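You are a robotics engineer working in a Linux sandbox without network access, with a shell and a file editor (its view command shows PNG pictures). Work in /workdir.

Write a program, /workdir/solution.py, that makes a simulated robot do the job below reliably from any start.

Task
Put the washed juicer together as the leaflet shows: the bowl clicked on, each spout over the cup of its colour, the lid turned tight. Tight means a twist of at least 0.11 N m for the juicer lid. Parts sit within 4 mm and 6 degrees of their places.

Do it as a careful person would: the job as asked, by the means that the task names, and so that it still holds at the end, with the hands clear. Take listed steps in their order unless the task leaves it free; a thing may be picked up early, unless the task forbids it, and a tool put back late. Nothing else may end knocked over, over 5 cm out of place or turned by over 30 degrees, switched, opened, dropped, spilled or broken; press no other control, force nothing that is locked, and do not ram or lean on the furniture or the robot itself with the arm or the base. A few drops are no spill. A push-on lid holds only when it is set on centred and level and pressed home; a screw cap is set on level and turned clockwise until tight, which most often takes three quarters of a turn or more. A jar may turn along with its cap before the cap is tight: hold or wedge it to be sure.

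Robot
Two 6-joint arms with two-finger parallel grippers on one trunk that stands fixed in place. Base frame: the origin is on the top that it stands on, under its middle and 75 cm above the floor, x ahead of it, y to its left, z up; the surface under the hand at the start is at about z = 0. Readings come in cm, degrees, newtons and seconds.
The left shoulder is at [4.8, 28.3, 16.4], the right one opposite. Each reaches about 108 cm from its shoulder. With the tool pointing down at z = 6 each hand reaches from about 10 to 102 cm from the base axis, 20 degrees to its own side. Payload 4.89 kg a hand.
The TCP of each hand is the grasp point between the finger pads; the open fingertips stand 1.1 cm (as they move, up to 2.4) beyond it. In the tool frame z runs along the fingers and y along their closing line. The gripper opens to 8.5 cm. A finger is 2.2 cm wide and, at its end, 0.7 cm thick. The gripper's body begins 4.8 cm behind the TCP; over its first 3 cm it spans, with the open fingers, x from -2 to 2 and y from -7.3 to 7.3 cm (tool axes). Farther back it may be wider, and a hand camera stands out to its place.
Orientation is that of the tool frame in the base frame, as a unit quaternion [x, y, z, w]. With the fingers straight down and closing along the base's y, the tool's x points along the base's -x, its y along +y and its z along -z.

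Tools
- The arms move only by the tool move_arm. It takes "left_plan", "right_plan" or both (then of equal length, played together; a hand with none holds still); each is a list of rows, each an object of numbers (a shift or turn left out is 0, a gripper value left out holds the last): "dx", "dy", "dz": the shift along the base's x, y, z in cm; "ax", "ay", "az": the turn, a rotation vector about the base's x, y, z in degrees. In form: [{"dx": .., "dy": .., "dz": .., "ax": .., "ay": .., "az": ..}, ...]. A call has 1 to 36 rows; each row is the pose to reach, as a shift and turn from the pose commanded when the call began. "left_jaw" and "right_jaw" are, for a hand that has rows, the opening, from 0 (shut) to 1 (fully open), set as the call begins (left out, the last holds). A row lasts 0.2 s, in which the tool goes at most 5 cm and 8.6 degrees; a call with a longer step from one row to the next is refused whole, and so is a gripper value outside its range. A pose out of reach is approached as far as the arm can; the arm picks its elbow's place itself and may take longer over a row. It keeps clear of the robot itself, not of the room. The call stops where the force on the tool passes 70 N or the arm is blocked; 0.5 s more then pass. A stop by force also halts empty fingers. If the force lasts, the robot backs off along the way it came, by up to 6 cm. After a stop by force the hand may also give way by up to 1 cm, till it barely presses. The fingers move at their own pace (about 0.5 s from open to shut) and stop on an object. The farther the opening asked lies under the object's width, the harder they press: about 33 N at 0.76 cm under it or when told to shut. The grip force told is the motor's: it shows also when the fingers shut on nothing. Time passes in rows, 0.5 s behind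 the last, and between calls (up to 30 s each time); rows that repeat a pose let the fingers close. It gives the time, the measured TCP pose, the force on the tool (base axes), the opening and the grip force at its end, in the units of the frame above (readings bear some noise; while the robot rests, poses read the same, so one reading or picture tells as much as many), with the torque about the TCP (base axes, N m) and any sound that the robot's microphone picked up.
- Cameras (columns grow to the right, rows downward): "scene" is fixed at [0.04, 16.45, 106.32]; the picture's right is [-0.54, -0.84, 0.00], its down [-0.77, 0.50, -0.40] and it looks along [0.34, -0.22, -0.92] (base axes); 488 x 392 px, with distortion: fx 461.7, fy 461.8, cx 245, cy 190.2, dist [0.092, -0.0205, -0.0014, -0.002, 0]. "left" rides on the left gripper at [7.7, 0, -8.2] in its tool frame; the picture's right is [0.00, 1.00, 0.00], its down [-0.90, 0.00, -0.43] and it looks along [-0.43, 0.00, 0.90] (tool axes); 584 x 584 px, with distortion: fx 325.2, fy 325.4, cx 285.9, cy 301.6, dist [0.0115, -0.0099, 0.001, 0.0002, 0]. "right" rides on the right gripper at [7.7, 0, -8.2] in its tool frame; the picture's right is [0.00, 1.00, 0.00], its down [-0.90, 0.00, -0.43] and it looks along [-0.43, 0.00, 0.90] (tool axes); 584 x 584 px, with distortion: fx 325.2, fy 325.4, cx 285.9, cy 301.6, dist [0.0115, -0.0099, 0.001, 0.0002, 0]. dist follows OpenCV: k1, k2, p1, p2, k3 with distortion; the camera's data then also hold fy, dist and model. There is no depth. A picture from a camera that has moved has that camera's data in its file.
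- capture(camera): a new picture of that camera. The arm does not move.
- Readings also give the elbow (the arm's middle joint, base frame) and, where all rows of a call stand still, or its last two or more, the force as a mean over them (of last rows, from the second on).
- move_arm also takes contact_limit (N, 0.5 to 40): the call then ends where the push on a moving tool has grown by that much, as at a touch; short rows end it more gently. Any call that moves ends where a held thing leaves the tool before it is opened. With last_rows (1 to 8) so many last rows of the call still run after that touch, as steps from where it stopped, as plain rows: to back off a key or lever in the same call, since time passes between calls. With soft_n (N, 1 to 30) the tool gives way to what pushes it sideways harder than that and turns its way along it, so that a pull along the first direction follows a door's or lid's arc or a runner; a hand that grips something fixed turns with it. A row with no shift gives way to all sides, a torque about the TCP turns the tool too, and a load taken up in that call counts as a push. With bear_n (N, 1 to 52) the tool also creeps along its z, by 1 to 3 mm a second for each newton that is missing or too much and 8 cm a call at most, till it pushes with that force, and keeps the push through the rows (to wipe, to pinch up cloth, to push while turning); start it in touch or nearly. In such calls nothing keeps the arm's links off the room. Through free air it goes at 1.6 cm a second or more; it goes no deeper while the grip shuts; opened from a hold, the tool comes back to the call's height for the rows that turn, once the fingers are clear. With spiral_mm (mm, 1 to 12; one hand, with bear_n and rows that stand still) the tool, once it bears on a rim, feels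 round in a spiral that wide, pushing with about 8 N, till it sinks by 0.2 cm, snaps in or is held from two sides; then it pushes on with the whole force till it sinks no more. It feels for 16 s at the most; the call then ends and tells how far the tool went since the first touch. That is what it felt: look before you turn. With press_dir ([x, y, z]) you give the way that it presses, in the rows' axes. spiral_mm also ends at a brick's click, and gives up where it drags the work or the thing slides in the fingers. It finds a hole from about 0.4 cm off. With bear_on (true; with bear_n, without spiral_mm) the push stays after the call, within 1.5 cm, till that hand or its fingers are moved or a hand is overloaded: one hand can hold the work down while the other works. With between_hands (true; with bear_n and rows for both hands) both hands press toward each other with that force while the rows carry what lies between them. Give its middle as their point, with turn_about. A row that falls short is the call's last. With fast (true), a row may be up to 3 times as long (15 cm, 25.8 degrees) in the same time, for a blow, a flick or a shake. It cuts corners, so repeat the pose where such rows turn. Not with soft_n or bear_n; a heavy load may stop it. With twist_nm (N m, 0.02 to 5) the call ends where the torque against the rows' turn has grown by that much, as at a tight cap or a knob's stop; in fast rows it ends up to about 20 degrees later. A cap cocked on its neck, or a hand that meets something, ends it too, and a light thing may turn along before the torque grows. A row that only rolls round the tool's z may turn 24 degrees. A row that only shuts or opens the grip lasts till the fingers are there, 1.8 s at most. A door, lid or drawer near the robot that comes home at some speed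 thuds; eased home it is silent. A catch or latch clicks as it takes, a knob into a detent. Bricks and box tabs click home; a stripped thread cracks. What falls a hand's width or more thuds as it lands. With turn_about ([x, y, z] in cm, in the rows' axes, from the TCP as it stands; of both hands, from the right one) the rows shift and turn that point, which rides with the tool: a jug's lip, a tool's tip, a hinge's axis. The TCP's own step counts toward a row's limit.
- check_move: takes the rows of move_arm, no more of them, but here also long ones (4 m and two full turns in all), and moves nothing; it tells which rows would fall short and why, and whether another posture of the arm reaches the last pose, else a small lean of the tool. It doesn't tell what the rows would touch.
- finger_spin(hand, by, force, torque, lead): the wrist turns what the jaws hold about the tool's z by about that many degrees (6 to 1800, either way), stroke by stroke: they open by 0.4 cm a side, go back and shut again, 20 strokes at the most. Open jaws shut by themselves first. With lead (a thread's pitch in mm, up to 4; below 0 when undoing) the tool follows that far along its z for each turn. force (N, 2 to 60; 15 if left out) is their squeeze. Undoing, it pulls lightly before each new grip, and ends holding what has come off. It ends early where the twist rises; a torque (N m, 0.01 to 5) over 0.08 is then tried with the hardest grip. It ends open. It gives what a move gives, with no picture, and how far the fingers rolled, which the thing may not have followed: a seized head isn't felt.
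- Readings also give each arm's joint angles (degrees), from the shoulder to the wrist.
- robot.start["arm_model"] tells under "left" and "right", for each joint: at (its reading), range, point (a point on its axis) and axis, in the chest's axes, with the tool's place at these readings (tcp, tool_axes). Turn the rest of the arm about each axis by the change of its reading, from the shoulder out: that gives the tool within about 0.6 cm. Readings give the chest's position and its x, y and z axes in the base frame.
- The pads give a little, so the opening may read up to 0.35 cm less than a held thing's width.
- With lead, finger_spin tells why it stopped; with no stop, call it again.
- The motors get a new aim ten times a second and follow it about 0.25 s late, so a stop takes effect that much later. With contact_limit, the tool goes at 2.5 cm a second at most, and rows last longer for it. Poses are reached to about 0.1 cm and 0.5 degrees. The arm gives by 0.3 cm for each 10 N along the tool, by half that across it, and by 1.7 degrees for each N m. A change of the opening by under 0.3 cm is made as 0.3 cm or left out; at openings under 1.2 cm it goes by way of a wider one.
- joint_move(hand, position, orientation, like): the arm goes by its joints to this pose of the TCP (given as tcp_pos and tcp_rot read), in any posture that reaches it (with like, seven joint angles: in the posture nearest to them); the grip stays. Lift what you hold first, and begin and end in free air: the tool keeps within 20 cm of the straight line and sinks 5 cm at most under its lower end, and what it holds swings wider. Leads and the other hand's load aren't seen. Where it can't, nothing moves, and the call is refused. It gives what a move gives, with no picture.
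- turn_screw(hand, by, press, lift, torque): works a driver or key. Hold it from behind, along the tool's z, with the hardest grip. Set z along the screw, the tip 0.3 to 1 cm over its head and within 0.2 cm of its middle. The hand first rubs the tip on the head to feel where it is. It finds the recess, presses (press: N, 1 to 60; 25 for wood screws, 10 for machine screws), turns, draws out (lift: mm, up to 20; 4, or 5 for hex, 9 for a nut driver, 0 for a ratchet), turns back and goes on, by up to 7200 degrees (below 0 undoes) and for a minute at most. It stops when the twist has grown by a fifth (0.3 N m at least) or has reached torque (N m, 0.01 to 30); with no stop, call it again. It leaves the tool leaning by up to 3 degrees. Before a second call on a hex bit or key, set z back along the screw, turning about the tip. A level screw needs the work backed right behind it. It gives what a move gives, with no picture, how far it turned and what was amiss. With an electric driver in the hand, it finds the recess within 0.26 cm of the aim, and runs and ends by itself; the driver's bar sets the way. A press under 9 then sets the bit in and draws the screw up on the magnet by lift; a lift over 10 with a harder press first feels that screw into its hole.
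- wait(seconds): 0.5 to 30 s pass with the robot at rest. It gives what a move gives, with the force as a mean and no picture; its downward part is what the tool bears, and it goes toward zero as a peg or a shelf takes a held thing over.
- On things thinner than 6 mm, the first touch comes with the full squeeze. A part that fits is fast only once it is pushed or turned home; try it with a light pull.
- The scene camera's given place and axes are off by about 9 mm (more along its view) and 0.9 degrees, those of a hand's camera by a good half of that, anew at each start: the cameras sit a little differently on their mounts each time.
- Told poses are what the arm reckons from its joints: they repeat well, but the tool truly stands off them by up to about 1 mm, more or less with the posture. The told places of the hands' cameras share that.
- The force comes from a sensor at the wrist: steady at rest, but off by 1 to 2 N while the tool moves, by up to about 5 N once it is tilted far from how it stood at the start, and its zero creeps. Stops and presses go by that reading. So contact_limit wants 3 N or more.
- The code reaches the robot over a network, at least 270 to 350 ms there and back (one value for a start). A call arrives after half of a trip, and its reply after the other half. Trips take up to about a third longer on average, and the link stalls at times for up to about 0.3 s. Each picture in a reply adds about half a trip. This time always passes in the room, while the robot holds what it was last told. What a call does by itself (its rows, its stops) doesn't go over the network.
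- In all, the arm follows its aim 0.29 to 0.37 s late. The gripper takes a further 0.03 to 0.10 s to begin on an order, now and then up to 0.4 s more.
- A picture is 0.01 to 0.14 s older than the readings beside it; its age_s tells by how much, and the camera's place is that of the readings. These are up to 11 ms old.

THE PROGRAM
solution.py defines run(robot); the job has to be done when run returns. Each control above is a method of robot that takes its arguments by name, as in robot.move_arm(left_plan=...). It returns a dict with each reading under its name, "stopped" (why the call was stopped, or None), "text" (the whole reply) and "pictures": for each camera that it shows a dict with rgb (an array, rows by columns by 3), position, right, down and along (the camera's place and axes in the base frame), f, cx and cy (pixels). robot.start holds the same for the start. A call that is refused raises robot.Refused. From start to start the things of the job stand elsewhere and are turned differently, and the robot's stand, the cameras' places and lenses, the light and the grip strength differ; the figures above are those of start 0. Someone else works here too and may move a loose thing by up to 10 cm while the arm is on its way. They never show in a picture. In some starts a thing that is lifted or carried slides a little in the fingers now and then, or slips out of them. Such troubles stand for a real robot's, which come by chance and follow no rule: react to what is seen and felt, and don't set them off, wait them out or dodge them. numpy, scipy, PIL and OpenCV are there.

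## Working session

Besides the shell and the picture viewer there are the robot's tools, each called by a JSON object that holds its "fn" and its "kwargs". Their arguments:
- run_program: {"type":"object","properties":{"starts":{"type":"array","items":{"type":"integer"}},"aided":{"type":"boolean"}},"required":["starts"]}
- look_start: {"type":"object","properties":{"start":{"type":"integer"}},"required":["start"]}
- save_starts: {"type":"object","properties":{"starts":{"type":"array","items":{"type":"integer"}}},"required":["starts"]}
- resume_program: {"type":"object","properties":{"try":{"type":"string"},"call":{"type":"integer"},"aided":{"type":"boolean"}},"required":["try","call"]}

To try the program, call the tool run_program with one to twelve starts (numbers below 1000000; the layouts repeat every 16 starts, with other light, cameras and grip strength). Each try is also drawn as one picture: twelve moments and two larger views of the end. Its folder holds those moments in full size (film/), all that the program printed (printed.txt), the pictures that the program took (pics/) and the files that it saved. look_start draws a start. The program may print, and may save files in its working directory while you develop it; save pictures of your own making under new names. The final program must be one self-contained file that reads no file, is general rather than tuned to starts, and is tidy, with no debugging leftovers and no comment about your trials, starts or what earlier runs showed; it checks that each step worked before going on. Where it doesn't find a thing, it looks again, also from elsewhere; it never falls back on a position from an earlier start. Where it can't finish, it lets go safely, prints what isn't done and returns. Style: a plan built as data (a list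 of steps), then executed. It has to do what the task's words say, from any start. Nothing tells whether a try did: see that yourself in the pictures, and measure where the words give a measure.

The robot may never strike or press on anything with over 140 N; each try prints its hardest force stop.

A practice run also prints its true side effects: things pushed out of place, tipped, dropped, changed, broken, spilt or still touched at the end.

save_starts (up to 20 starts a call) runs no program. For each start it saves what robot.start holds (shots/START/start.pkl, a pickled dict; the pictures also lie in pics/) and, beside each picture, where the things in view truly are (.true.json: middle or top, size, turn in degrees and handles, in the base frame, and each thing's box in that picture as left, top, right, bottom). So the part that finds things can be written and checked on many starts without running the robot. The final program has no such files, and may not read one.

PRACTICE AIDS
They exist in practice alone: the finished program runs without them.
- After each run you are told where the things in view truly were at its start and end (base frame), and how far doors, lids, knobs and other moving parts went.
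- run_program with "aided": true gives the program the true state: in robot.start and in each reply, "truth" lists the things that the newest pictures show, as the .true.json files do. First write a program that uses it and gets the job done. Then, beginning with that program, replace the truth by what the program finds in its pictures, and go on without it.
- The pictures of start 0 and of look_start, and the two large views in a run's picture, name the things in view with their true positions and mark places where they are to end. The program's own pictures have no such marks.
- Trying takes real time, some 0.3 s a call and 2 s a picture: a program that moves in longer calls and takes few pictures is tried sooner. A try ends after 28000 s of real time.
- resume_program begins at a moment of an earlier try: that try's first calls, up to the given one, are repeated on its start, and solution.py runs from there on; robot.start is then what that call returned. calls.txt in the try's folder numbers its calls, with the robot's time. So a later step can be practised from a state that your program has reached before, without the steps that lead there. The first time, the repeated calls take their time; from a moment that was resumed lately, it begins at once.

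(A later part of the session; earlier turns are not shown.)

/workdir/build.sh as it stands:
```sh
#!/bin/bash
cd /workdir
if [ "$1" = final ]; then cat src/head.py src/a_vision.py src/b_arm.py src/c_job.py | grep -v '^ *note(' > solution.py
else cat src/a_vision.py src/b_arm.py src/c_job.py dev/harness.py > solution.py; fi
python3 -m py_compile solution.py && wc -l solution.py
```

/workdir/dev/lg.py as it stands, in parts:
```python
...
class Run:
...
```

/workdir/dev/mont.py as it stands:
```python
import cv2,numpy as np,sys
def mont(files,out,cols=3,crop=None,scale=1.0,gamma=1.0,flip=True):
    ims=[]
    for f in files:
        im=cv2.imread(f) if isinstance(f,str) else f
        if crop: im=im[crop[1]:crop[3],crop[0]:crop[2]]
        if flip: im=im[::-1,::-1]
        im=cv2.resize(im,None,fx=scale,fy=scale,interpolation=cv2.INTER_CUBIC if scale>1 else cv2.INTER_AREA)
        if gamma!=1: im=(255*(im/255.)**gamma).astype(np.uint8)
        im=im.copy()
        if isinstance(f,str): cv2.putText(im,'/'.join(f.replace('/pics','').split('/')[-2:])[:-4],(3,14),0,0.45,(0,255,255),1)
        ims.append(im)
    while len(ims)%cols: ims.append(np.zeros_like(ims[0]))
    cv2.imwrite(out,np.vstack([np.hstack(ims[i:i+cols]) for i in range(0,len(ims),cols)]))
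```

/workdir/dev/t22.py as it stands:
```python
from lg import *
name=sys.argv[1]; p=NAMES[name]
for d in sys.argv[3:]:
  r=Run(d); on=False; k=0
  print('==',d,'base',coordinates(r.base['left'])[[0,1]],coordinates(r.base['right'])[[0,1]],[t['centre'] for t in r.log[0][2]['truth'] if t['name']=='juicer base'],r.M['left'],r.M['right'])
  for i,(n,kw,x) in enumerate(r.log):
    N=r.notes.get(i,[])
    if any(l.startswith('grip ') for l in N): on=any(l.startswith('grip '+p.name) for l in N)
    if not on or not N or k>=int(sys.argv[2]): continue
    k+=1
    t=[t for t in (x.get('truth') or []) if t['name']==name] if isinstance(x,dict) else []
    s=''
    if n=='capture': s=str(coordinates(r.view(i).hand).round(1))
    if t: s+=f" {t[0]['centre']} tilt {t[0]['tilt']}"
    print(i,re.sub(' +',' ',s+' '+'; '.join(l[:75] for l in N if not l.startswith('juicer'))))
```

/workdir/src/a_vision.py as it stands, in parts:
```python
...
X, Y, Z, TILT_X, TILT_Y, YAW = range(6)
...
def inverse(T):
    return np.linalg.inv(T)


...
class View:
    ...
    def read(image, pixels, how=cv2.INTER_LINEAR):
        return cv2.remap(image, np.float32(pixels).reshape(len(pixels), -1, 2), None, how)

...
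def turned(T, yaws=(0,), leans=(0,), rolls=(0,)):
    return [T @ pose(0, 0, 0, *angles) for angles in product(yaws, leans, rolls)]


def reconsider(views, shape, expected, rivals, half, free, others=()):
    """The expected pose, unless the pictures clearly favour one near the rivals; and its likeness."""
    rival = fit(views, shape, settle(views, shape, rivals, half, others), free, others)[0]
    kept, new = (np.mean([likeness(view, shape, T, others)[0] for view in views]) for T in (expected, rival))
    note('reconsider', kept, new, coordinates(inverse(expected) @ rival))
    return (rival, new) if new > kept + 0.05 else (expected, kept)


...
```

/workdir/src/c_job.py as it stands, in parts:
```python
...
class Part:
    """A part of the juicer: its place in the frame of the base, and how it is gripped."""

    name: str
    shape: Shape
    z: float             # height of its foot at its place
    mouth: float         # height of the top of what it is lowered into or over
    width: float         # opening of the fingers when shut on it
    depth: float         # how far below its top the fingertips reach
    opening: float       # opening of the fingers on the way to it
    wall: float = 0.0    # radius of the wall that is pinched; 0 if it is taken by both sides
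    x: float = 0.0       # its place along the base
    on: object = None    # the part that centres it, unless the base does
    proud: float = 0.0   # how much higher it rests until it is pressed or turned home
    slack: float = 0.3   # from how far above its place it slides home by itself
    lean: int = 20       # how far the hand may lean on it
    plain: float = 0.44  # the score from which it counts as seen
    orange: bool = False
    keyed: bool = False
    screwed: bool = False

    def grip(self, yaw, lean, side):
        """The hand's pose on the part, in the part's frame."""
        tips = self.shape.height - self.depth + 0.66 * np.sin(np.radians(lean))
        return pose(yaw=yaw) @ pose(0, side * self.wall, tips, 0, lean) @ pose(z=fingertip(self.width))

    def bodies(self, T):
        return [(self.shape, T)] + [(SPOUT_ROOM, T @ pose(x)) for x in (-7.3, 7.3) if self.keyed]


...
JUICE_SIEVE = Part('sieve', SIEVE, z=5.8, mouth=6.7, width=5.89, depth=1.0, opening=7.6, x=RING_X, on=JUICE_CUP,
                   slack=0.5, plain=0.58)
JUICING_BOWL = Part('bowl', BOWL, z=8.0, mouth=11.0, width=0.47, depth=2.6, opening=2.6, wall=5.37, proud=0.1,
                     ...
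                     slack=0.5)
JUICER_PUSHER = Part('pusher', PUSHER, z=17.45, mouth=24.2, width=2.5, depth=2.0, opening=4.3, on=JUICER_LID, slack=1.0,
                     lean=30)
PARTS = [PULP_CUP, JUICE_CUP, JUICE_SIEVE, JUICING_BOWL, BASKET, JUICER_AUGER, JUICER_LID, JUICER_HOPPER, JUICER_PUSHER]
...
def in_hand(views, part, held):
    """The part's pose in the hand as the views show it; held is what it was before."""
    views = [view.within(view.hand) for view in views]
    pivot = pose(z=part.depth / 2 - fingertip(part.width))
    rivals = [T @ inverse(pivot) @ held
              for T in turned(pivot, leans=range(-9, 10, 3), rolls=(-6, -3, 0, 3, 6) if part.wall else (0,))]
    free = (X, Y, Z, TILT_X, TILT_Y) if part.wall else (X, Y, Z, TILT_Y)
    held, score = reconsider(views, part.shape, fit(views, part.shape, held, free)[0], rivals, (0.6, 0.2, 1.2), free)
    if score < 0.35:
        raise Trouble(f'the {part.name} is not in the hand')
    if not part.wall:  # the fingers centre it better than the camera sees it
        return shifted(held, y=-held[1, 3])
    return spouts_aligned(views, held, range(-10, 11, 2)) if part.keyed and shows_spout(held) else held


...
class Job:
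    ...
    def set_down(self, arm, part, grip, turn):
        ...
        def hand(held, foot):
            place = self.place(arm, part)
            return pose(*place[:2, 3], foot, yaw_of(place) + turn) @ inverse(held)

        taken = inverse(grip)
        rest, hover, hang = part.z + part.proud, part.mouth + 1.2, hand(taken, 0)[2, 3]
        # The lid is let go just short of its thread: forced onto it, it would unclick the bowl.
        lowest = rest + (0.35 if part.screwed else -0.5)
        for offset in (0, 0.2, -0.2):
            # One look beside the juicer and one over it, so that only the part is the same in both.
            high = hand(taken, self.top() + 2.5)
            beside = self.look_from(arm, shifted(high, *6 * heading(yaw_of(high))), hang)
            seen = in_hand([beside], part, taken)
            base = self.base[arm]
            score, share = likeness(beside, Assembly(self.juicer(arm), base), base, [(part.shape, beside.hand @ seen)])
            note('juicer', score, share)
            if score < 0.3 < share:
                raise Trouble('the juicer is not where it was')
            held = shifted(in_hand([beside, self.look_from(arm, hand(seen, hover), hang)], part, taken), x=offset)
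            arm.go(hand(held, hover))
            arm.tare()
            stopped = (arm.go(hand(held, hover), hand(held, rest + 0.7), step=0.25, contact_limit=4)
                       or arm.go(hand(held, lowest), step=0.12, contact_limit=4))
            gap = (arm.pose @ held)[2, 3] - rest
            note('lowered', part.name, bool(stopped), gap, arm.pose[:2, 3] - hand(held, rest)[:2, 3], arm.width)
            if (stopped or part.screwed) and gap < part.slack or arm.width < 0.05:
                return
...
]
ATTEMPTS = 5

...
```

View /tmp/a.png

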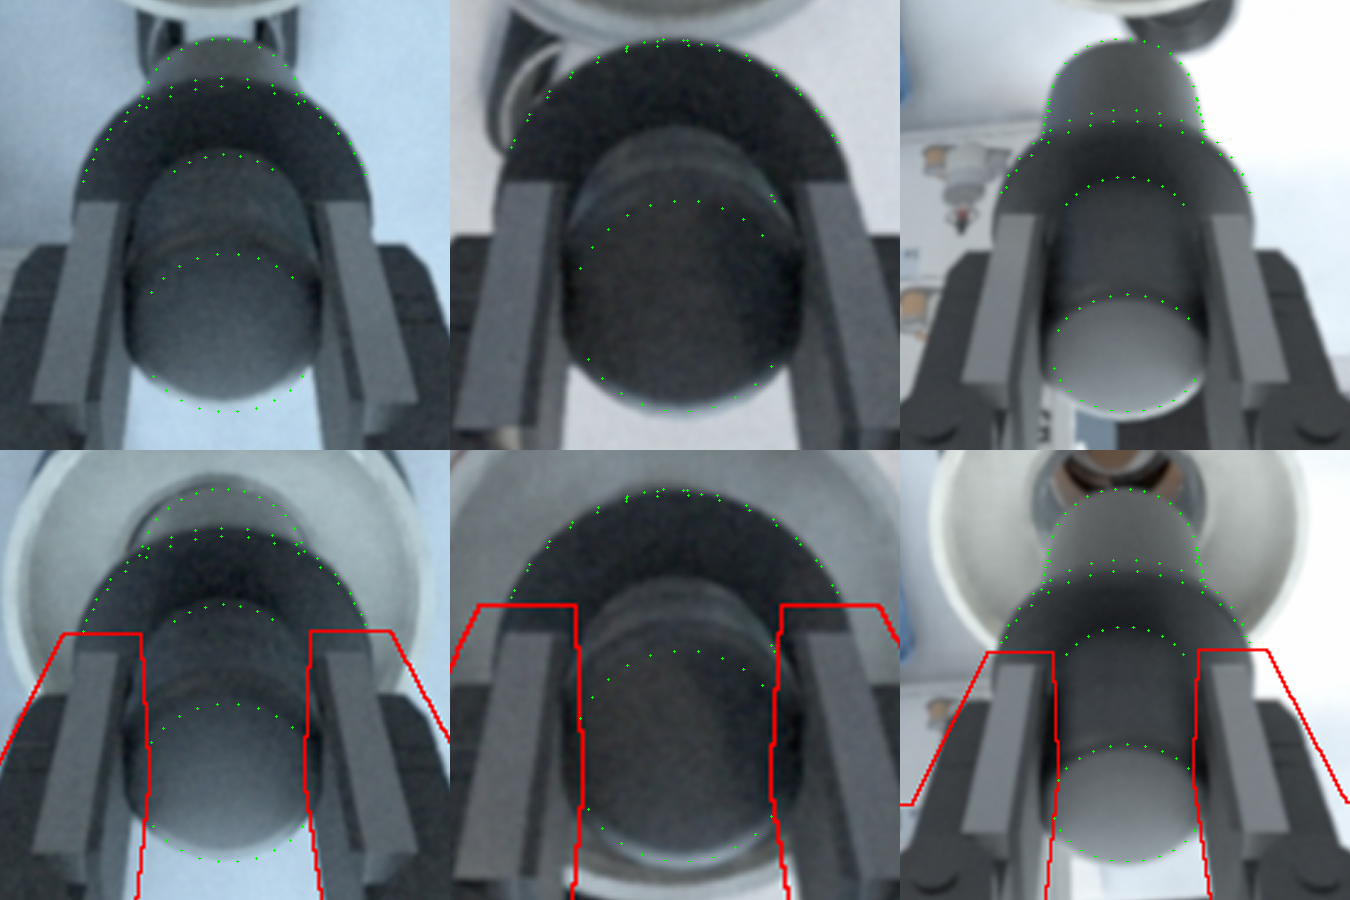

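```bash
cd /workdir; python3 - <<'E'
s=open('src/c_job.py').read()
def rep(a,b):
    global s
    assert s.count(a)==1,(s.count(a),a); s=s.replace(a,b)
rep("    plain: float = 0.44 ","    sway: int = 9        # how far it may swing in the fingers\n    plain: float = 0.44 ")
rep("slack=0.5, plain=0.58)","slack=0.7, plain=0.58)")
rep('''slack=1.0,
                     lean=30)''','''slack=1.0,
                     lean=30, sway=0)''')
i=s.index("    rivals = [T @ inverse(pivot)"); j=s.index("    held, score = reconsider(views")
s=s[:i]+'''    leans, rolls = range(-part.sway, part.sway + 1, 3), range(-6, 7, 3) if part.wall else (0,)
    rivals = [T @ inverse(pivot) @ held for T in turned(pivot, leans=leans, rolls=rolls)]
    free = [X, Y, Z] + [TILT_X] * (part.wall > 0) + [TILT_Y] * (part.sway > 0)
'''+s[j:]
rep("for offset in (0, 0.2, -0.2):","for offset in ((0, 0), (0.2, 0), (-0.2, 0), (0, 0.2), (0, -0.2)):")
rep("part, taken), x=offset)","part, taken), *offset)")
rep("ATTEMPTS = 5","ATTEMPTS = 8")
open('src/c_job.py','w').write(s)
E
./build.sh; cd dev; python3 t33.py '012_*' '018_*' '019_*' '023_*' pusher auger | cut -c1-150 | head -30
```

```text
1149 solution.py
auger 38 fit med [ 0.02 -0.   -0.03] sd [0.09 0.04 0.06] | nominal med [ 0.   -0.    0.06] sd [0.1  0.04 0.07]
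pusher 82 fit med [-0.01  0.02  0.  ] sd [0.1  0.05 0.07] | nominal med [ 0.03  0.02 -0.07] sd [0.1  0.05 0.12]
     start16 316 fit [ 0.08  0.01 -0.01] nom [ 0.07  0.01 -0.42] tilt 1.2 true 1 score 0.74
     start34 297 fit [ 0.15 -0.16  0.18] nom [-0.03 -0.16  0.55] tilt 2.0 true 2 score 0.47
```

{"fn": "run_program", "kwargs": {"starts": [57,58,59,60,61,62,63,64,65,69,70,71], "aided": true}}

```text
start 57: the program ran to its end; ended at 522 s after 273 calls; force stops 0; side effects: none; picture: runs/024_start57/film.png
truly, at the start (base frame, cm): juicer base middle [38.3, 3.3, 5.5], turned 90.0 degrees; juice cup middle [31.2, -18.1, 3.4], turned 95.0 degrees; pulp cup middle [47.1, -32.1, 3.4], turned 86.0 degrees; juice sieve middle [36.4, -32.4, 1.4], turned -91.0 degrees; hopper middle [25.7, 38.7, 2.1], turned -85.0 degrees; strainer basket middle [23.9, -28.3, 4.1], turned -80.0 degrees; auger middle [33.3, 25.0, 4.1], turned -85.0 degrees; pusher middle [24.2, 25.7, 4.4], turned -85.0 degrees; juicing bowl middle [46.3, 39.4, 4.2], turned 3.0 degrees; juicer lid middle [43.2, -19.8, 4.2], turned -91.0 degrees; square bowl middle [54.6, 58.2, 17.1], turned -78.0 degrees; square bowl middle [54.1, 71.2, 17.2], turned -96.0 degrees; wire rack middle [59.6, 65.4, 8.6], turned -90.0 degrees; juicer leaflet middle [61.8, -26.6, 13.3], turned -90.0 degrees; square bowl middle [63.7, 40.3, 2.2], turned -84.0 degrees; teal tray middle [35.2, 32.7, 0.6], turned -85.0 degrees
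truly, at the end (base frame, cm): juicer base middle [38.3, 3.3, 5.5], turned 90.0 degrees; juice cup middle [38.3, 13.2, 3.7], turned 170.0 degrees; pulp cup middle [38.2, -6.4, 3.7], turned 157.0 degrees; juice sieve middle [38.3, 13.3, 6.8], turned -38.0 degrees; hopper middle [38.3, 3.4, 22.5], turned -133.0 degrees; pusher middle [38.3, 3.4, 21.4], turned -86.0 degrees; juicing bowl middle [38.3, 3.3, 11.8], turned 89.0 degrees; juicer lid middle [38.3, 3.3, 18.5], turned 89.0 degrees; square bowl middle [54.6, 58.2, 17.1], turned -78.0 degrees; teal tray middle [35.2, 32.7, 0.6], turned -85.0 degrees; blue tray middle [34.8, -25.4, 0.6], turned -91.0 degrees; juicer leaflet middle [61.8, -26.6, 13.3], turned -90.0 degrees; wire rack middle [59.6, 65.4, 8.6], turned -90.0 degrees
The juicer is put together.

start 58: the program ran to its end; ended at 528 s after 282 calls; force stops 0; side effects: none; picture: runs/024_start58/film.png
truly, at the start (base frame, cm): juicer base middle [32.0, 14.0, 5.5], turned -10.0 degrees; juice cup middle [27.9, -12.6, 3.4], turned 112.0 degrees; pulp cup middle [45.7, -30.3, 3.4], turned -90.0 degrees; juice sieve middle [36.5, -28.8, 1.4], turned -90.0 degrees; hopper middle [22.7, 42.3, 2.1], turned 115.0 degrees; strainer basket middle [25.3, -28.7, 4.1], turned -90.0 degrees; auger middle [32.3, 29.9, 4.1], turned -90.0 degrees; pusher middle [23.3, 31.4, 4.4], turned -90.0 degrees; juicing bowl middle [43.3, 37.4, 4.2], turned -90.0 degrees; juicer lid middle [42.9, -16.0, 4.2], turned -90.0 degrees; square bowl middle [54.5, 62.0, 17.1], turned -78.0 degrees; square bowl middle [54.0, 75.1, 17.2], turned -96.0 degrees; juicer leaflet middle [61.9, -23.5, 13.3], turned -90.0 degrees; wire rack middle [59.5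, 69.3, 8.6], turned -90.0 degrees; teal tray middle [34.8, 37.4, 0.6], turned -90.0 degrees; blue tray middle [34.7, -21.8, 0.6], turned -90.0 degrees
truly, at the end (base frame, cm): juicer base middle [32.0, 14.0, 5.5], turned -10.0 degrees; juice cup middle [41.5, 12.3, 3.7], turned 116.0 degrees; pulp cup middle [22.3, 15.9, 3.7], turned -85.0 degrees; juice sieve middle [41.5, 12.3, 6.8], turned -85.0 degrees; hopper middle [32.0, 14.1, 22.5], turned 109.0 degrees; pusher middle [32.1, 14.0, 21.4], turned -70.0 degrees; juicing bowl middle [32.0, 14.0, 11.8], turned -11.0 degrees; juicer lid middle [32.0, 14.0, 18.5], turned 95.0 degrees; teal tray middle [34.8, 37.4, 0.6], turned -90.0 degrees; blue tray middle [34.7, -21.8, 0.6], turned -90.0 degrees; juicer leaflet middle [61.9, -23.5, 13.3], turned -90.0 degrees
The juicer is put together.

start 59: the program ran to its end; ended at 518 s after 274 calls; force stops 0; side effects: none; picture: runs/024_start59/film.png
truly, at the start (base frame, cm): juicer base middle [35.2, -5.9, 5.5], turned -20.0 degrees; juice cup middle [31.4, -26.9, 3.4], turned 33.0 degrees; pulp cup middle [45.8, -44.1, 3.4], turned -90.0 degrees; juice sieve middle [36.6, -42.6, 1.4], turned -90.0 degrees; hopper middle [30.0, 28.2, 2.1], turned 46.0 degrees; strainer basket middle [24.7, -38.6, 4.1], turned -1.0 degrees; auger middle [31.4, 15.5, 4.1], turned -94.0 degrees; pusher middle [22.5, 17.6, 4.4], turned -94.0 degrees; juicing bowl middle [43.5, 23.4, 4.2], turned 90.0 degrees; juicer lid middle [43.1, -29.8, 4.2], turned -90.0 degrees; square bowl middle [47.4, 48.3, 17.1], turned -78.0 degrees; juicer leaflet middle [61.8, -36.6, 13.3], turned -90.0 degrees; square bowl middle [61.9, 26.6, 2.2], turned -100.0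 degrees; wire rack middle [52.5, 55.5, 8.6], turned -90.0 degrees; teal tray middle [34.4, 22.8, 0.6], turned -94.0 degrees; square bowl middle [56.5, 61.0, 17.1], turned -81.0 degrees
truly, at the end (base frame, cm): juicer base middle [35.2, -5.9, 5.5], turned -20.0 degrees; juice cup middle [44.4, -9.5, 3.7], turned 27.0 degrees; pulp cup middle [26.1, -2.6, 3.7], turned -95.0 degrees; juice sieve middle [44.4, -9.5, 6.8], turned -91.0 degrees; hopper middle [35.2, -5.8, 22.5], turned 40.0 degrees; pusher middle [35.3, -6.0, 21.4], turned -100.0 degrees; juicing bowl middle [35.3, -5.9, 11.8], turned -20.0 degrees; juicer lid middle [35.2, -5.9, 18.5], turned 84.0 degrees; square bowl middle [47.4, 48.3, 17.1], turned -78.0 degrees; wire rack middle [52.5, 55.5, 8.6], turned -90.0 degrees; blue tray middle [34.8, -35.6, 0.6], turned -90.0 degrees; juicer leaflet middle [61.8, -36.6, 13.3], turned -90.0 degrees; teal tray middle [34.4, 22.8, 0.6], turned -94.0 degrees
The juicer is put together.

start 60: the program ran to its end; ended at 554 s after 284 calls; force stops 0; side effects: none; picture: runs/024_start60/film.png
truly, at the start (base frame, cm): juicer base middle [31.2, 7.7, 5.5], turned -5.0 degrees; juice cup middle [19.2, -20.1, 3.4], turned 137.0 degrees; pulp cup middle [40.5, -34.0, 3.4], turned -90.0 degrees; juice sieve middle [31.3, -32.4, 1.4], turned -90.0 degrees; hopper middle [25.2, 40.7, 2.1], turned -67.0 degrees; strainer basket middle [18.4, -30.9, 4.1], turned 87.0 degrees; auger middle [27.3, 24.9, 4.1], turned -90.0 degrees; pusher middle [18.3, 26.4, 4.4], turned -90.0 degrees; juicing bowl middle [38.3, 32.3, 4.2], turned -90.0 degrees; juicer lid middle [36.3, -20.3, 4.2], turned -90.0 degrees; square bowl middle [48.9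, 56.8, 17.1], turned -80.0 degrees; square bowl middle [48.8, 69.8, 17.2], turned -98.0 degrees; wire rack middle [54.2, 63.8, 8.6], turned -92.0 degrees; square bowl middle [58.3, 69.2, 17.1], turned -83.0 degrees; teal tray middle [29.8, 32.4, 0.6], turned -90.0 degrees; square bowl middle [58.8, 39.3, 2.2], turned -71.0 degrees
truly, at the end (base frame, cm): juicer base middle [31.2, 7.7, 5.5], turned -5.0 degrees; juice cup middle [40.9, 6.7, 3.7], turned 87.0 degrees; pulp cup middle [21.4, 8.6, 3.7], turned -96.0 degrees; juice sieve middle [40.9, 6.8, 6.8], turned -95.0 degrees; hopper middle [31.2, 7.7, 22.5], turned -133.0 degrees; pusher middle [31.2, 7.6, 21.4], turned -141.0 degrees; juicing bowl middle [31.2, 7.7, 11.8], turned -7.0 degrees; juicer lid middle [31.2, 7.7, 18.5], turned 85.0 degrees; square bowl middle [48.9, 56.8, 17.1], turned -80.0 degrees; teal tray middle [29.8, 32.4, 0.6], turned -90.0 degrees; square bowl middle [48.8, 69.8, 17.2], turned -98.0 degrees; juicer leaflet middle [56.8, -26.6, 13.3], turned -90.0 degrees; wire rack middle [54.2, 63.8, 8.6], turned -92.0 degrees; blue tray middle [29.5, -25.4, 0.6], turned -90.0 degrees; square bowl middle [58.3, 69.2, 17.1], turned -83.0 degrees; square bowl middle [58.8, 39.3, 2.2], turned -71.0 degrees
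The juicer is put together.

start 61: the program ran to its end; ended at 549 s after 291 calls; force stops 0; side effects: none; picture: runs/024_start61/film.png
truly, at the start (base frame, cm): juicer base middle [33.9, -2.2, 5.5], turned -33.0 degrees; juice cup middle [22.3, -21.1, 3.4], turned 116.0 degrees; pulp cup middle [44.0, -40.2, 3.4], turned 97.0 degrees; juice sieve middle [36.6, -37.6, 1.4], turned -90.0 degrees; hopper middle [28.0, 33.8, 2.1], turned -137.0 degrees; strainer basket middle [23.6, -38.1, 4.1], turned -94.0 degrees; auger middle [32.3, 19.9, 4.1], turned -90.0 degrees; pusher middle [23.3, 21.4, 4.4], turned -90.0 degrees; juicing bowl middle [43.3, 27.4, 4.2], turned -90.0 degrees; juicer lid middle [43.1, -24.8, 4.2], turned -90.0 degrees; square bowl middle [52.9, 51.4, 17.1], turned -77.0 degrees; square bowl middle [62.7, 32.5, 2.2], turned -84.0 degrees; wire rack middle [57.9, 58.7, 8.6], turned -89.0 degrees; square bowl middle [52.2, 64.4, 17.2], turned -95.0 degrees; juicer leaflet middle [61.8, -31.6, 13.3], turned -90.0 degrees; square bowl middle [61.7, 64.2, 17.1], turned -80.0 degrees
truly, at the end (base frame, cm): juicer base middle [33.9, -2.2, 5.5], turned -33.0 degrees; juice cup middle [42.1, -7.7, 3.7], turned 97.0 degrees; pulp cup middle [25.8, 3.2, 3.7], turned 82.0 degrees; juice sieve middle [42.1, -7.6, 6.8], turned -93.0 degrees; hopper middle [34.0, -2.3, 22.5], turned -139.0 degrees; pusher middle [33.9, -2.3, 21.4], turned -93.0 degrees; juicing bowl middle [34.0, -2.3, 11.8], turned -33.0 degrees; juicer lid middle [33.9, -2.2, 18.5], turned 87.0 degrees; square bowl middle [52.9, 51.4, 17.1], turned -77.0 degrees; blue tray middle [34.8, -30.6, 0.6], turned -90.0 degrees; teal tray middle [34.8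, 27.4, 0.6], turned -90.0 degrees; wire rack middle [57.9, 58.7, 8.6], turned -89.0 degrees; juicer leaflet middle [61.8, -31.6, 13.3], turned -90.0 degrees
Trouble: the hopper did not come up.
The juicer is put together.

start 62: the program ran to its end; ended at 555 s after 284 calls; force stops 0; side effects: none; picture: runs/024_start62/film.png
truly, at the start (base frame, cm): juicer base middle [35.2, -2.7, 5.5], turned 2.0 degrees; juice cup middle [29.4, -21.2, 3.4], turned 43.0 degrees; pulp cup middle [45.8, -34.1, 3.4], turned -90.0 degrees; juice sieve middle [36.6, -32.6, 1.4], turned -90.0 degrees; hopper middle [23.1, 42.2, 2.1], turned -87.0 degrees; strainer basket middle [25.4, -32.4, 4.1], turned -90.0 degrees; auger middle [32.3, 24.9, 4.1], turned -90.0 degrees; pusher middle [23.3, 26.4, 4.4], turned -90.0 degrees; juicing bowl middle [43.3, 32.3, 4.2], turned -90.0 degrees; juicer lid middle [43.1, -19.8, 4.2], turned -90.0 degrees; square bowl middle [47.3, 57.1, 17.1], turned -72.0 degrees; wire rack middle [51.6, 64.9, 8.6], turned -84.0 degrees; square bowl middle [54.9, 70.7, 17.1], turned -75.0 degrees; square bowl middle [45.4, 70.0, 17.2], turned -90.0 degrees; juicer leaflet middle [61.8, -26.6, 13.3], turned -90.0 degrees; square bowl middle [65.9, 40.4, 2.2], turned -89.0 degrees
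truly, at the end (base frame, cm): juicer base middle [35.2, -2.7, 5.5], turned 2.0 degrees; juice cup middle [44.9, -2.2, 3.7], turned 30.0 degrees; pulp cup middle [25.3, -3.0, 3.7], turned -88.0 degrees; juice sieve middle [45.0, -2.1, 6.8], turned -87.0 degrees; hopper middle [35.2, -2.7, 22.5], turned -88.0 degrees; pusher middle [35.1, -2.6, 21.4], turned -87.0 degrees; juicing bowl middle [35.2, -2.7, 11.8], turned 2.0 degrees; juicer lid middle [35.2, -2.7, 18.5], turned 92.0 degrees; square bowl middle [47.3, 57.1, 17.1], turned -72.0 degrees; teal tray middle [34.8, 32.4, 0.6], turned -90.0 degrees; wire rack middle [51.6, 64.9, 8.6], turned -84.0 degrees; blue tray middle [34.8, -25.6, 0.6], turned -90.0 degrees; square bowl middle [54.9, 70.7, 17.1], turned -75.0 degrees; juicer leaflet middle [61.8, -26.6, 13.3], turned -90.0 degrees
The juicer is put together.

start 63: the program ran to its end; ended at 547 s after 308 calls; force stops 0; side effects: none; picture: runs/024_start63/film.png
truly, at the start (base frame, cm): juicer base middle [25.7, 0.8, 5.5], turned 179.0 degrees; juice cup middle [25.8, -16.4, 3.4], turned 40.0 degrees; pulp cup middle [40.8, -34.1, 3.4], turned -90.0 degrees; juice sieve middle [31.6, -32.6, 1.4], turned -90.0 degrees; hopper middle [23.6, 37.9, 2.1], turned -89.0 degrees; strainer basket middle [19.8, -34.2, 4.1], turned 13.0 degrees; auger middle [27.1, 25.4, 4.1], turned -90.0 degrees; pusher middle [18.1, 27.0, 4.4], turned -90.0 degrees; juicing bowl middle [39.5, 38.2, 4.2], turned 15.0 degrees; juicer lid middle [38.1, -19.8, 4.2], turned -90.0 degrees; square bowl middle [47.7, 58.0, 17.1], turned -75.0 degrees; wire rack middle [52.5, 65.4, 8.6], turned -88.0 degrees; square bowl middle [46.6, 71.0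, 17.2], turned -93.0 degrees; square bowl middle [56.1, 71.1, 17.1], turned -79.0 degrees; juicer leaflet middle [56.8, -26.2, 13.3], turned -91.0 degrees; square bowl middle [60.3, 39.0, 2.2], turned -86.0 degrees
truly, at the end (base frame, cm): juicer base middle [25.7, 0.8, 5.5], turned 179.0 degrees; pulp cup middle [35.6, 0.6, 3.7], turned -91.0 degrees; juice sieve middle [15.9, 1.0, 6.8], turned -91.0 degrees; hopper middle [25.8, 0.8, 22.5], turned -63.0 degrees; pusher middle [25.8, 0.8, 21.4], turned -46.0 degrees; juicing bowl middle [25.7, 0.8, 11.8], turned 179.0 degrees; juicer lid middle [25.7, 0.8, 18.5], turned 88.0 degrees; square bowl middle [47.7, 58.0, 17.1], turned -75.0 degrees; teal tray middle [29.7, 32.9, 0.6], turned -90.0 degrees; square bowl middle [46.6, 71.0, 17.2], turned -93.0 degrees; juicer leaflet middle [56.8, -26.2, 13.3], turned -91.0 degrees; blue tray middle [29.8, -25.6, 0.6], turned -90.0 degrees; wire rack middle [52.5, 65.4, 8.6], turned -88.0 degrees; square bowl middle [60.3, 39.0, 2.2], turned -86.0 degrees
Trouble: the strainer basket is not where it was.
The juicer is put together.

start 64: the program ran to its end; ended at 883 s after 413 calls; force stops 0; side effects: none; picture: runs/024_start64/film.png
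truly, at the start (base frame, cm): juicer base middle [33.4, -3.9, 5.5], turned 9.0 degrees; juice cup middle [26.4, -24.6, 3.4], turned 61.0 degrees; pulp cup middle [45.8, -39.1, 3.4], turned -90.0 degrees; juice sieve middle [36.6, -37.6, 1.4], turned -90.0 degrees; hopper middle [30.3, 32.1, 2.1], turned -15.0 degrees; strainer basket middle [24.3, -38.7, 4.1], turned 40.0 degrees; auger middle [32.4, 20.7, 4.1], turned -93.0 degrees; pusher middle [23.4, 22.5, 4.4], turned -93.0 degrees; juicing bowl middle [43.7, 27.6, 4.2], turned -93.0 degrees; juicer lid middle [43.1, -24.8, 4.2], turned -90.0 degrees; square bowl middle [54.1, 52.7, 17.1], turned -78.0 degrees; wire rack middle [59.2, 59.9, 8.6], turned -90.0 degrees; square bowl middle [63.1, 65.4, 17.1], turned -81.0 degrees; square bowl middle [53.6, 65.7, 17.2], turned -96.0 degrees; juicer leaflet middle [61.8, -29.7, 13.3], turned -90.0 degrees; square bowl middle [62.8, 35.2, 2.2], turned -113.0 degrees
truly, at the end (base frame, cm): juicer base middle [33.4, -3.9, 5.5], turned 9.0 degrees; juice cup middle [43.0, -2.4, 3.7], turned 55.0 degrees; pulp cup middle [23.8, -5.6, 3.7], turned -95.0 degrees; juice sieve middle [43.0, -2.4, 6.8], turned -100.0 degrees; hopper middle [30.0, 32.0, 2.1], turned -19.0 degrees; strainer basket middle [24.3, -38.7, 4.1], turned 40.0 degrees; auger middle [31.9, 20.5, 4.1], turned -93.0 degrees; pusher middle [23.4, 22.5, 4.4], turned -93.0 degrees; juicing bowl middle [37.3, 24.9, 6.3], turned -58.0 degrees; juicer lid middle [43.1, -24.8, 4.2], turned -90.0 degrees; square bowl middle [54.1, 52.7, 17.1], turned -78.0 degrees; square bowl middle [53.6, 65.7, 17.2], turned -96.0 degrees; blue tray middle [34.8, -30.6, 0.6], turned -90.0 degrees; teal tray middle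 [35.2, 28.0, 0.6], turned -93.0 degrees; wire rack middle [59.2, 59.9, 8.6], turned -90.0 degrees; juicer leaflet middle [61.8, -29.7, 13.3], turned -90.0 degrees
Trouble: the left hand was stopped on its way.
Trouble: the bowl was not found.
Trouble: the bowl was not found.
Trouble: the bowl was not found.
Trouble: the bowl was not found.
Trouble: the bowl was not found.
Trouble: the bowl was not found.
Trouble: the bowl was not found.
Not done: set the bowl on the base, each spout over its cup; click the bowl on; set the strainer basket in the bowl; set the auger on the shaft; set the lid on the bowl; turn the lid tight; set the hopper on the lid; set the pusher in the chute.

start 65: the program ran to its end; ended at 546 s after 270 calls; force stops 0; side effects: none; picture: runs/024_start65/film.png
truly, at the start (base frame, cm): juicer base middle [38.1, 1.5, 5.5], turned -161.0 degrees; juice cup middle [31.2, -25.1, 3.4], turned 98.0 degrees; pulp cup middle [45.8, -39.1, 3.4], turned -90.0 degrees; juice sieve middle [36.0, -39.7, 1.4], turned 135.0 degrees; hopper middle [23.0, 32.9, 2.1], turned 70.0 degrees; strainer basket middle [25.4, -37.4, 4.1], turned -90.0 degrees; auger middle [32.3, 19.9, 4.1], turned -90.0 degrees; pusher middle [23.3, 21.4, 4.4], turned -90.0 degrees; juicing bowl middle [45.3, 30.6, 4.2], turned 75.0 degrees; juicer lid middle [43.1, -24.8, 4.2], turned -90.0 degrees; square bowl middle [54.0, 52.4, 17.1], turned -80.0 degrees; juicer leaflet middle [61.6, -32.2, 13.3], turned -91.0 degrees; square bowl middle [63.5, 35.0, 2.2], turned -72.0 degrees; teal tray middle [34.8, 27.4, 0.6], turned -90.0 degrees; wire rack middle [59.3, 59.4, 8.6], turned -92.0 degrees; square bowl middle [53.9, 65.4, 17.2], turned -98.0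 degrees
truly, at the end (base frame, cm): juicer base middle [38.1, 1.5, 5.5], turned -161.0 degrees; juice cup middle [28.9, -1.6, 3.7], turned 102.0 degrees; pulp cup middle [47.4, 4.7, 3.7], turned -91.0 degrees; juice sieve middle [28.9, -1.6, 6.8], turned 139.0 degrees; hopper middle [38.1, 1.5, 22.5], turned 47.0 degrees; pusher middle [38.1, 1.5, 21.4], turned -86.0 degrees; juicing bowl middle [38.1, 1.5, 11.8], turned -161.0 degrees; juicer lid middle [38.1, 1.5, 18.5], turned 94.0 degrees; square bowl middle [54.0, 52.4, 17.1], turned -80.0 degrees; square bowl middle [53.9, 65.4, 17.2], turned -98.0 degrees; blue tray middle [34.8, -30.6, 0.6], turned -90.0 degrees; teal tray middle [34.8, 27.4, 0.6], turned -90.0 degrees; wire rack middle [59.3, 59.4, 8.6], turned -92.0 degrees; juicer leaflet middle [61.6, -32.2, 13.3], turned -91.0 degrees; square bowl middle [63.4, 64.8, 17.1], turned -83.0 degrees
The juicer is put together.

start 69: the program ran to its end; ended at 578 s after 288 calls; force stops 0; side effects: none; picture: runs/024_start69/film.png
truly, at the start (base frame, cm): juicer base middle [27.7, 8.9, 5.5], turned 177.0 degrees; juice cup middle [19.3, -3.7, 3.0], turned 175.0 degrees; pulp cup middle [41.4, -26.8, 3.4], turned -116.0 degrees; juice sieve middle [31.6, -27.6, 1.4], turned -90.0 degrees; hopper middle [24.7, 44.3, 2.1], turned 1.0 degrees; strainer basket middle [20.4, -27.4, 4.1], turned -90.0 degrees; auger middle [27.3, 29.9, 4.1], turned -90.0 degrees; pusher middle [18.3, 31.4, 4.4], turned -90.0 degrees; juicing bowl middle [38.3, 37.4, 4.2], turned -90.0 degrees; juicer lid middle [38.1, -14.8, 4.2], turned -90.0 degrees; square bowl middle [47.5, 61.9, 17.1], turned -79.0 degrees; wire rack middle [52.8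, 69.0, 8.6], turned -91.0 degrees; square bowl middle [57.4, 39.5, 2.2], turned -114.0 degrees; square bowl middle [56.9, 74.4, 17.1], turned -83.0 degrees; teal tray middle [29.8, 37.4, 0.6], turned -90.0 degrees; juicer leaflet middle [56.6, -22.3, 13.3], turned -90.0 degrees
truly, at the end (base frame, cm): juicer base middle [27.7, 8.9, 5.5], turned 177.0 degrees; juice cup middle [17.9, 9.5, 3.7], turned 171.0 degrees; pulp cup middle [37.4, 8.3, 3.7], turned -119.0 degrees; juice sieve middle [17.9, 9.5, 6.8], turned -94.0 degrees; hopper middle [27.7, 8.9, 22.5], turned -4.0 degrees; pusher middle [27.8, 8.9, 21.4], turned -64.0 degrees; juicing bowl middle [27.7, 8.9, 11.8], turned 177.0 degrees; juicer lid middle [27.7, 8.9, 18.5], turned 91.0 degrees; teal tray middle [29.8, 37.4, 0.6], turned -90.0 degrees; juicer leaflet middle [56.6, -22.3, 13.3], turned -90.0 degrees; blue tray middle [29.8, -20.6, 0.6], turned -90.0 degrees; wire rack middle [52.8, 69.0, 8.6], turned -91.0 degrees; square bowl middle [57.4, 39.5, 2.2], turned -114.0 degrees
Trouble: the lid is not where it was.
The juicer is put together.

start 70: the program ran to its end; ended at 548 s after 289 calls; force stops 0; side effects: none; picture: runs/024_start70/film.png
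truly, at the start (base frame, cm): juicer base middle [38.2, 12.3, 5.5], turned 162.0 degrees; juice cup middle [26.9, -3.5, 3.0], turned 74.0 degrees; pulp cup middle [40.8, -29.1, 3.4], turned -90.0 degrees; juice sieve middle [32.6, -28.4, 1.4], turned 76.0 degrees; hopper middle [22.5, 46.2, 2.1], turned 76.0 degrees; strainer basket middle [20.4, -27.4, 4.1], turned -90.0 degrees; auger middle [27.3, 29.9, 4.1], turned -90.0 degrees; pusher middle [18.3, 31.4, 4.4], turned -90.0 degrees; juicing bowl middle [39.3, 44.5, 4.2], turned -10.0 degrees; juicer lid middle [38.1, -14.8, 4.2], turned -90.0 degrees; juicer leaflet middle [56.8, -21.6, 13.3], turned -90.0 degrees; teal tray middle [29.8, 37.4, 0.6], turned -90.0 degrees; blue tray middle [29.8, -20.6, 0.6], turned -90.0 degrees
truly, at the end (base frame, cm): juicer base middle [38.2, 12.3, 5.5], turned 162.0 degrees; pulp cup middle [47.6, 9.2, 3.7], turned -93.0 degrees; juice sieve middle [28.9, 15.1, 6.8], turned 74.0 degrees; hopper middle [38.2, 12.2, 22.5], turned 71.0 degrees; pusher middle [38.2, 12.3, 21.4], turned -63.0 degrees; juicing bowl middle [38.1, 12.3, 11.8], turned 162.0 degrees; juicer lid middle [38.2, 12.3, 18.5], turned 87.0 degrees; square bowl middle [49.7, 62.7, 17.1], turned -78.0 degrees; teal tray middle [29.8, 37.4, 0.6], turned -90.0 degrees; juicer leaflet middle [56.8, -21.6, 13.3], turned -90.0 degrees; blue tray middle [29.8, -20.6, 0.6], turned -90.0 degrees; square bowl middle [49.2, 75.7, 17.2], turned -96.0 degrees; square bowl middle [58.6, 44.2, 2.2], turned -107.0 degrees; wire rack middle [54.8, 69.9, 8.6], turned -90.0 degrees
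Trouble: the strainer basket is not where it was.
The juicer is put together.

start 71: the program ran to its end; ended at 556 s after 271 calls; force stops 0; side effects: none; picture: runs/024_start71/film.png
truly, at the start (base frame, cm): juicer base middle [33.7, 3.5, 5.5], turned -159.0 degrees; juice cup middle [29.9, -18.6, 3.4], turned -53.0 degrees; pulp cup middle [45.8, -34.1, 3.4], turned -90.0 degrees; juice sieve middle [36.6, -32.6, 1.4], turned -90.0 degrees; hopper middle [25.8, 39.2, 2.1], turned -90.0 degrees; strainer basket middle [25.4, -32.4, 4.1], turned -90.0 degrees; auger middle [32.3, 24.9, 4.1], turned -90.0 degrees; pusher middle [23.3, 26.4, 4.4], turned -90.0 degrees; juicing bowl middle [43.3, 32.3, 4.2], turned -90.0 degrees; juicer lid middle [43.1, -19.8, 4.2], turned -90.0 degrees; square bowl middle [52.8, 58.4, 17.1], turned -79.0 degrees; square bowl middle [52.5, 71.4, 17.2], turned -97.0 degrees; wire rack middle [58.0, 65.5, 8.6], turned -91.0 degrees; square bowl middle [62.0, 70.9, 17.1], turned -82.0 degrees; juicer leaflet middle [61.5, -30.0, 13.3], turned -90.0 degrees; teal tray middle [34.8, 32.4, 0.6], turned -90.0 degrees
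truly, at the end (base frame, cm): juicer base middle [33.7, 3.5, 5.5], turned -159.0 degrees; juice cup middle [24.6, 0.0, 3.7], turned -46.0 degrees; pulp cup middle [42.9, 7.1, 3.7], turned -84.0 degrees; juice sieve middle [24.6, 0.0, 6.8], turned -84.0 degrees; hopper middle [33.8, 3.5, 22.5], turned -129.0 degrees; pusher middle [33.8, 3.6, 21.4], turned -84.0 degrees; juicing bowl middle [33.7, 3.5, 11.8], turned -159.0 degrees; juicer lid middle [33.7, 3.5, 18.5], turned 96.0 degrees; square bowl middle [52.8, 58.4, 17.1], turned -79.0 degrees; teal tray middle [34.8, 32.4, 0.6], turned -90.0 degrees; blue tray middle [34.8, -25.6, 0.6], turned -90.0 degrees; juicer leaflet middle [61.5, -30.0, 13.3], turned -90.0 degrees; wire rack middle [58.0, 65.5, 8.6], turned -91.0 degrees
The juicer is put together.
```

```bash
cd /workdir/dev; python3 t22.py 'juicing bowl' 8 024_start64 | cut -c1-250; grep -B7 -A4 'stopped on its way' ../runs/024_start64/trace.txt | cut -c1-300; cat > t37.py <<'E'
from lg import *
r=Run(sys.argv[1]); name=sys.argv[2]; a,b=map(int,sys.argv[3:5])
for i in range(a,b):
    x=r.log[i][2]
    if isinstance(x,dict):
        t=[t for t in x.get('truth') or [] if t['name']==name]
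        print(i,r.log[i][0],t and (t[0]['centre'],t[0]['tilt'],t[0]['yaw']))
E
python3 t37.py 024_start64 'juicing bowl' 112 126
```

```text
== 024_start64 base [33.55 -3.92] [33.55 -3.95] [[33.4, -3.9, 5.5]] [-0.    0.16 -0.39  0.6  -0.21 -0.03] [ 0.22 -0.19  0.27  0.34  0.03  0.03]
107  [43.7, 27.6, 4.2] tilt 0 grip bowl left 7.35 0 -1 [0, 0] 2
109 [ 38.4 28. 12.3 -92.8 0. 0. ] [43.7, 27.6, 4.2] tilt 0 confirm bowl 0.74 [ 43.73 27.71 0.44 -92.89 0. 0. ] [0. 0.03]
112 [ 38.3 28.1 7.8 -93.2 0.1 0.5] [43.7, 27.6, 4.2] tilt 0 confirm bowl 0.6 [ 43.72 27.74 0.47 -92.89 0. 0. ] [-0.01 0.02]
113  [43.7, 27.6, 4.2] tilt 0 shut 0.53
115  [37.3, 24.9, 6.3] tilt 43 Trouble: the left hand was stopped on its way.
124 [41.9 26.1 33.1 -0.4 0.3 -0. ] [37.3, 24.9, 6.3] tilt 43 hits [('hopper', 0.75, [30.3, 32.1, 0.4]), ('lid', 0.71, [43.2, -24.8, 0.4]
132 [32. 40.9 33.1 -0. 0.1 0.3] [37.3, 24.9, 6.3] tilt 43 hits [('hopper', 0.75, [30.3, 32.1, 0.4]), ('lid', 0.71, [43.2, -24.8, 0.4]
140 [ 32. -40.9 33. -0.3 0.1 0. ] [37.3, 24.9, 6.3] tilt 43 hits [('hopper', 0.75, [30.3, 32.1, 0.4]), ('lid', 0.71, [43.2, -24.8, 0.4]
111 t=221.8 l p=[38.31, 27.91, 7.77] yaw=-93.3 F=[0.7, -0.7, 0.8] T=[0.1, 0.11, 0.01] w=2.55 {'contact_limit': 5} 
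112 capture 
   # confirm bowl 0.6 [ 43.72  27.74   0.47 -92.89   0.     0.  ] [-0.01  0.02]
113 t=224.3 l p=[38.32, 27.91, 7.78] yaw=-93.2 F=[0.8, -0.6, 0.8] T=[0.12, 0.11, 0.02] w=0.53 {'left_jaw': 0.0} 
   # shut 0.53
114 t=228.5 l p=[38.38, 28.0, 15.71] yaw=-92.8 F=[0.4, -0.8, -1.9] T=[0.11, 0.17, -0.01] w=0.53 {'contact_limit': 15} 
115 t=230.4 l p=[38.9, 19.08, 20.84] yaw=-67.8 F=[0.5, -0.8, -0.1] T=[0.11, 0.1, 0.0] w=0.0 {} stopped in row 6 (left hand): the held thing left the tool; the commanded pose is now the measured one
## Trouble: the left hand was stopped on its way.
116 t=232.4 l p=[38.9, 19.08, 20.83] yaw=-67.8 F=[0.5, -0.4, 0.1] T=[0.06, 0.08, 0.0] w=2.6 {'left_jaw': 0.31} 
117 t=235.7 l p=[36.49, -3.94, 26.98] yaw=-0.1 F=[0.2, -0.5, 0.0] T=[0.07, 0.08, 0.02] w=2.6 {} 
118 capture 
119 t=238.6 l p=[41.97, 12.09, 33.07] yaw=0.2 F=[0.3, -1.1, -0.3] T=[0.15, 0.06, 0.01] w=2.6 {} 
112 capture ([43.7, 27.6, 4.2], 0, -93.0)
113 move_arm ([43.7, 27.6, 4.2], 0, -93.0)
114 move_arm ([43.7, 27.7, 10.7], 0, -92.0)
115 move_arm ([37.3, 24.9, 6.3], 43, -58.0)
116 move_arm ([37.3, 24.9, 6.3], 43, -58.0)
117 move_arm ([37.3, 24.9, 6.3], 43, -58.0)
118 capture ([37.3, 24.9, 6.3], 43, -58.0)
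119 move_arm ([37.3, 24.9, 6.3], 43, -58.0)
120 capture ([37.3, 24.9, 6.3], 43, -58.0)
121 move_arm ([37.3, 24.9, 6.3], 43, -58.0)
122 capture ([37.3, 24.9, 6.3], 43, -58.0)
123 move_arm ([37.3, 24.9, 6.3], 43, -58.0)
124 capture ([37.3, 24.9, 6.3], 43, -58.0)
125 move_arm ([37.3, 24.9, 6.3], 43, -58.0)
```

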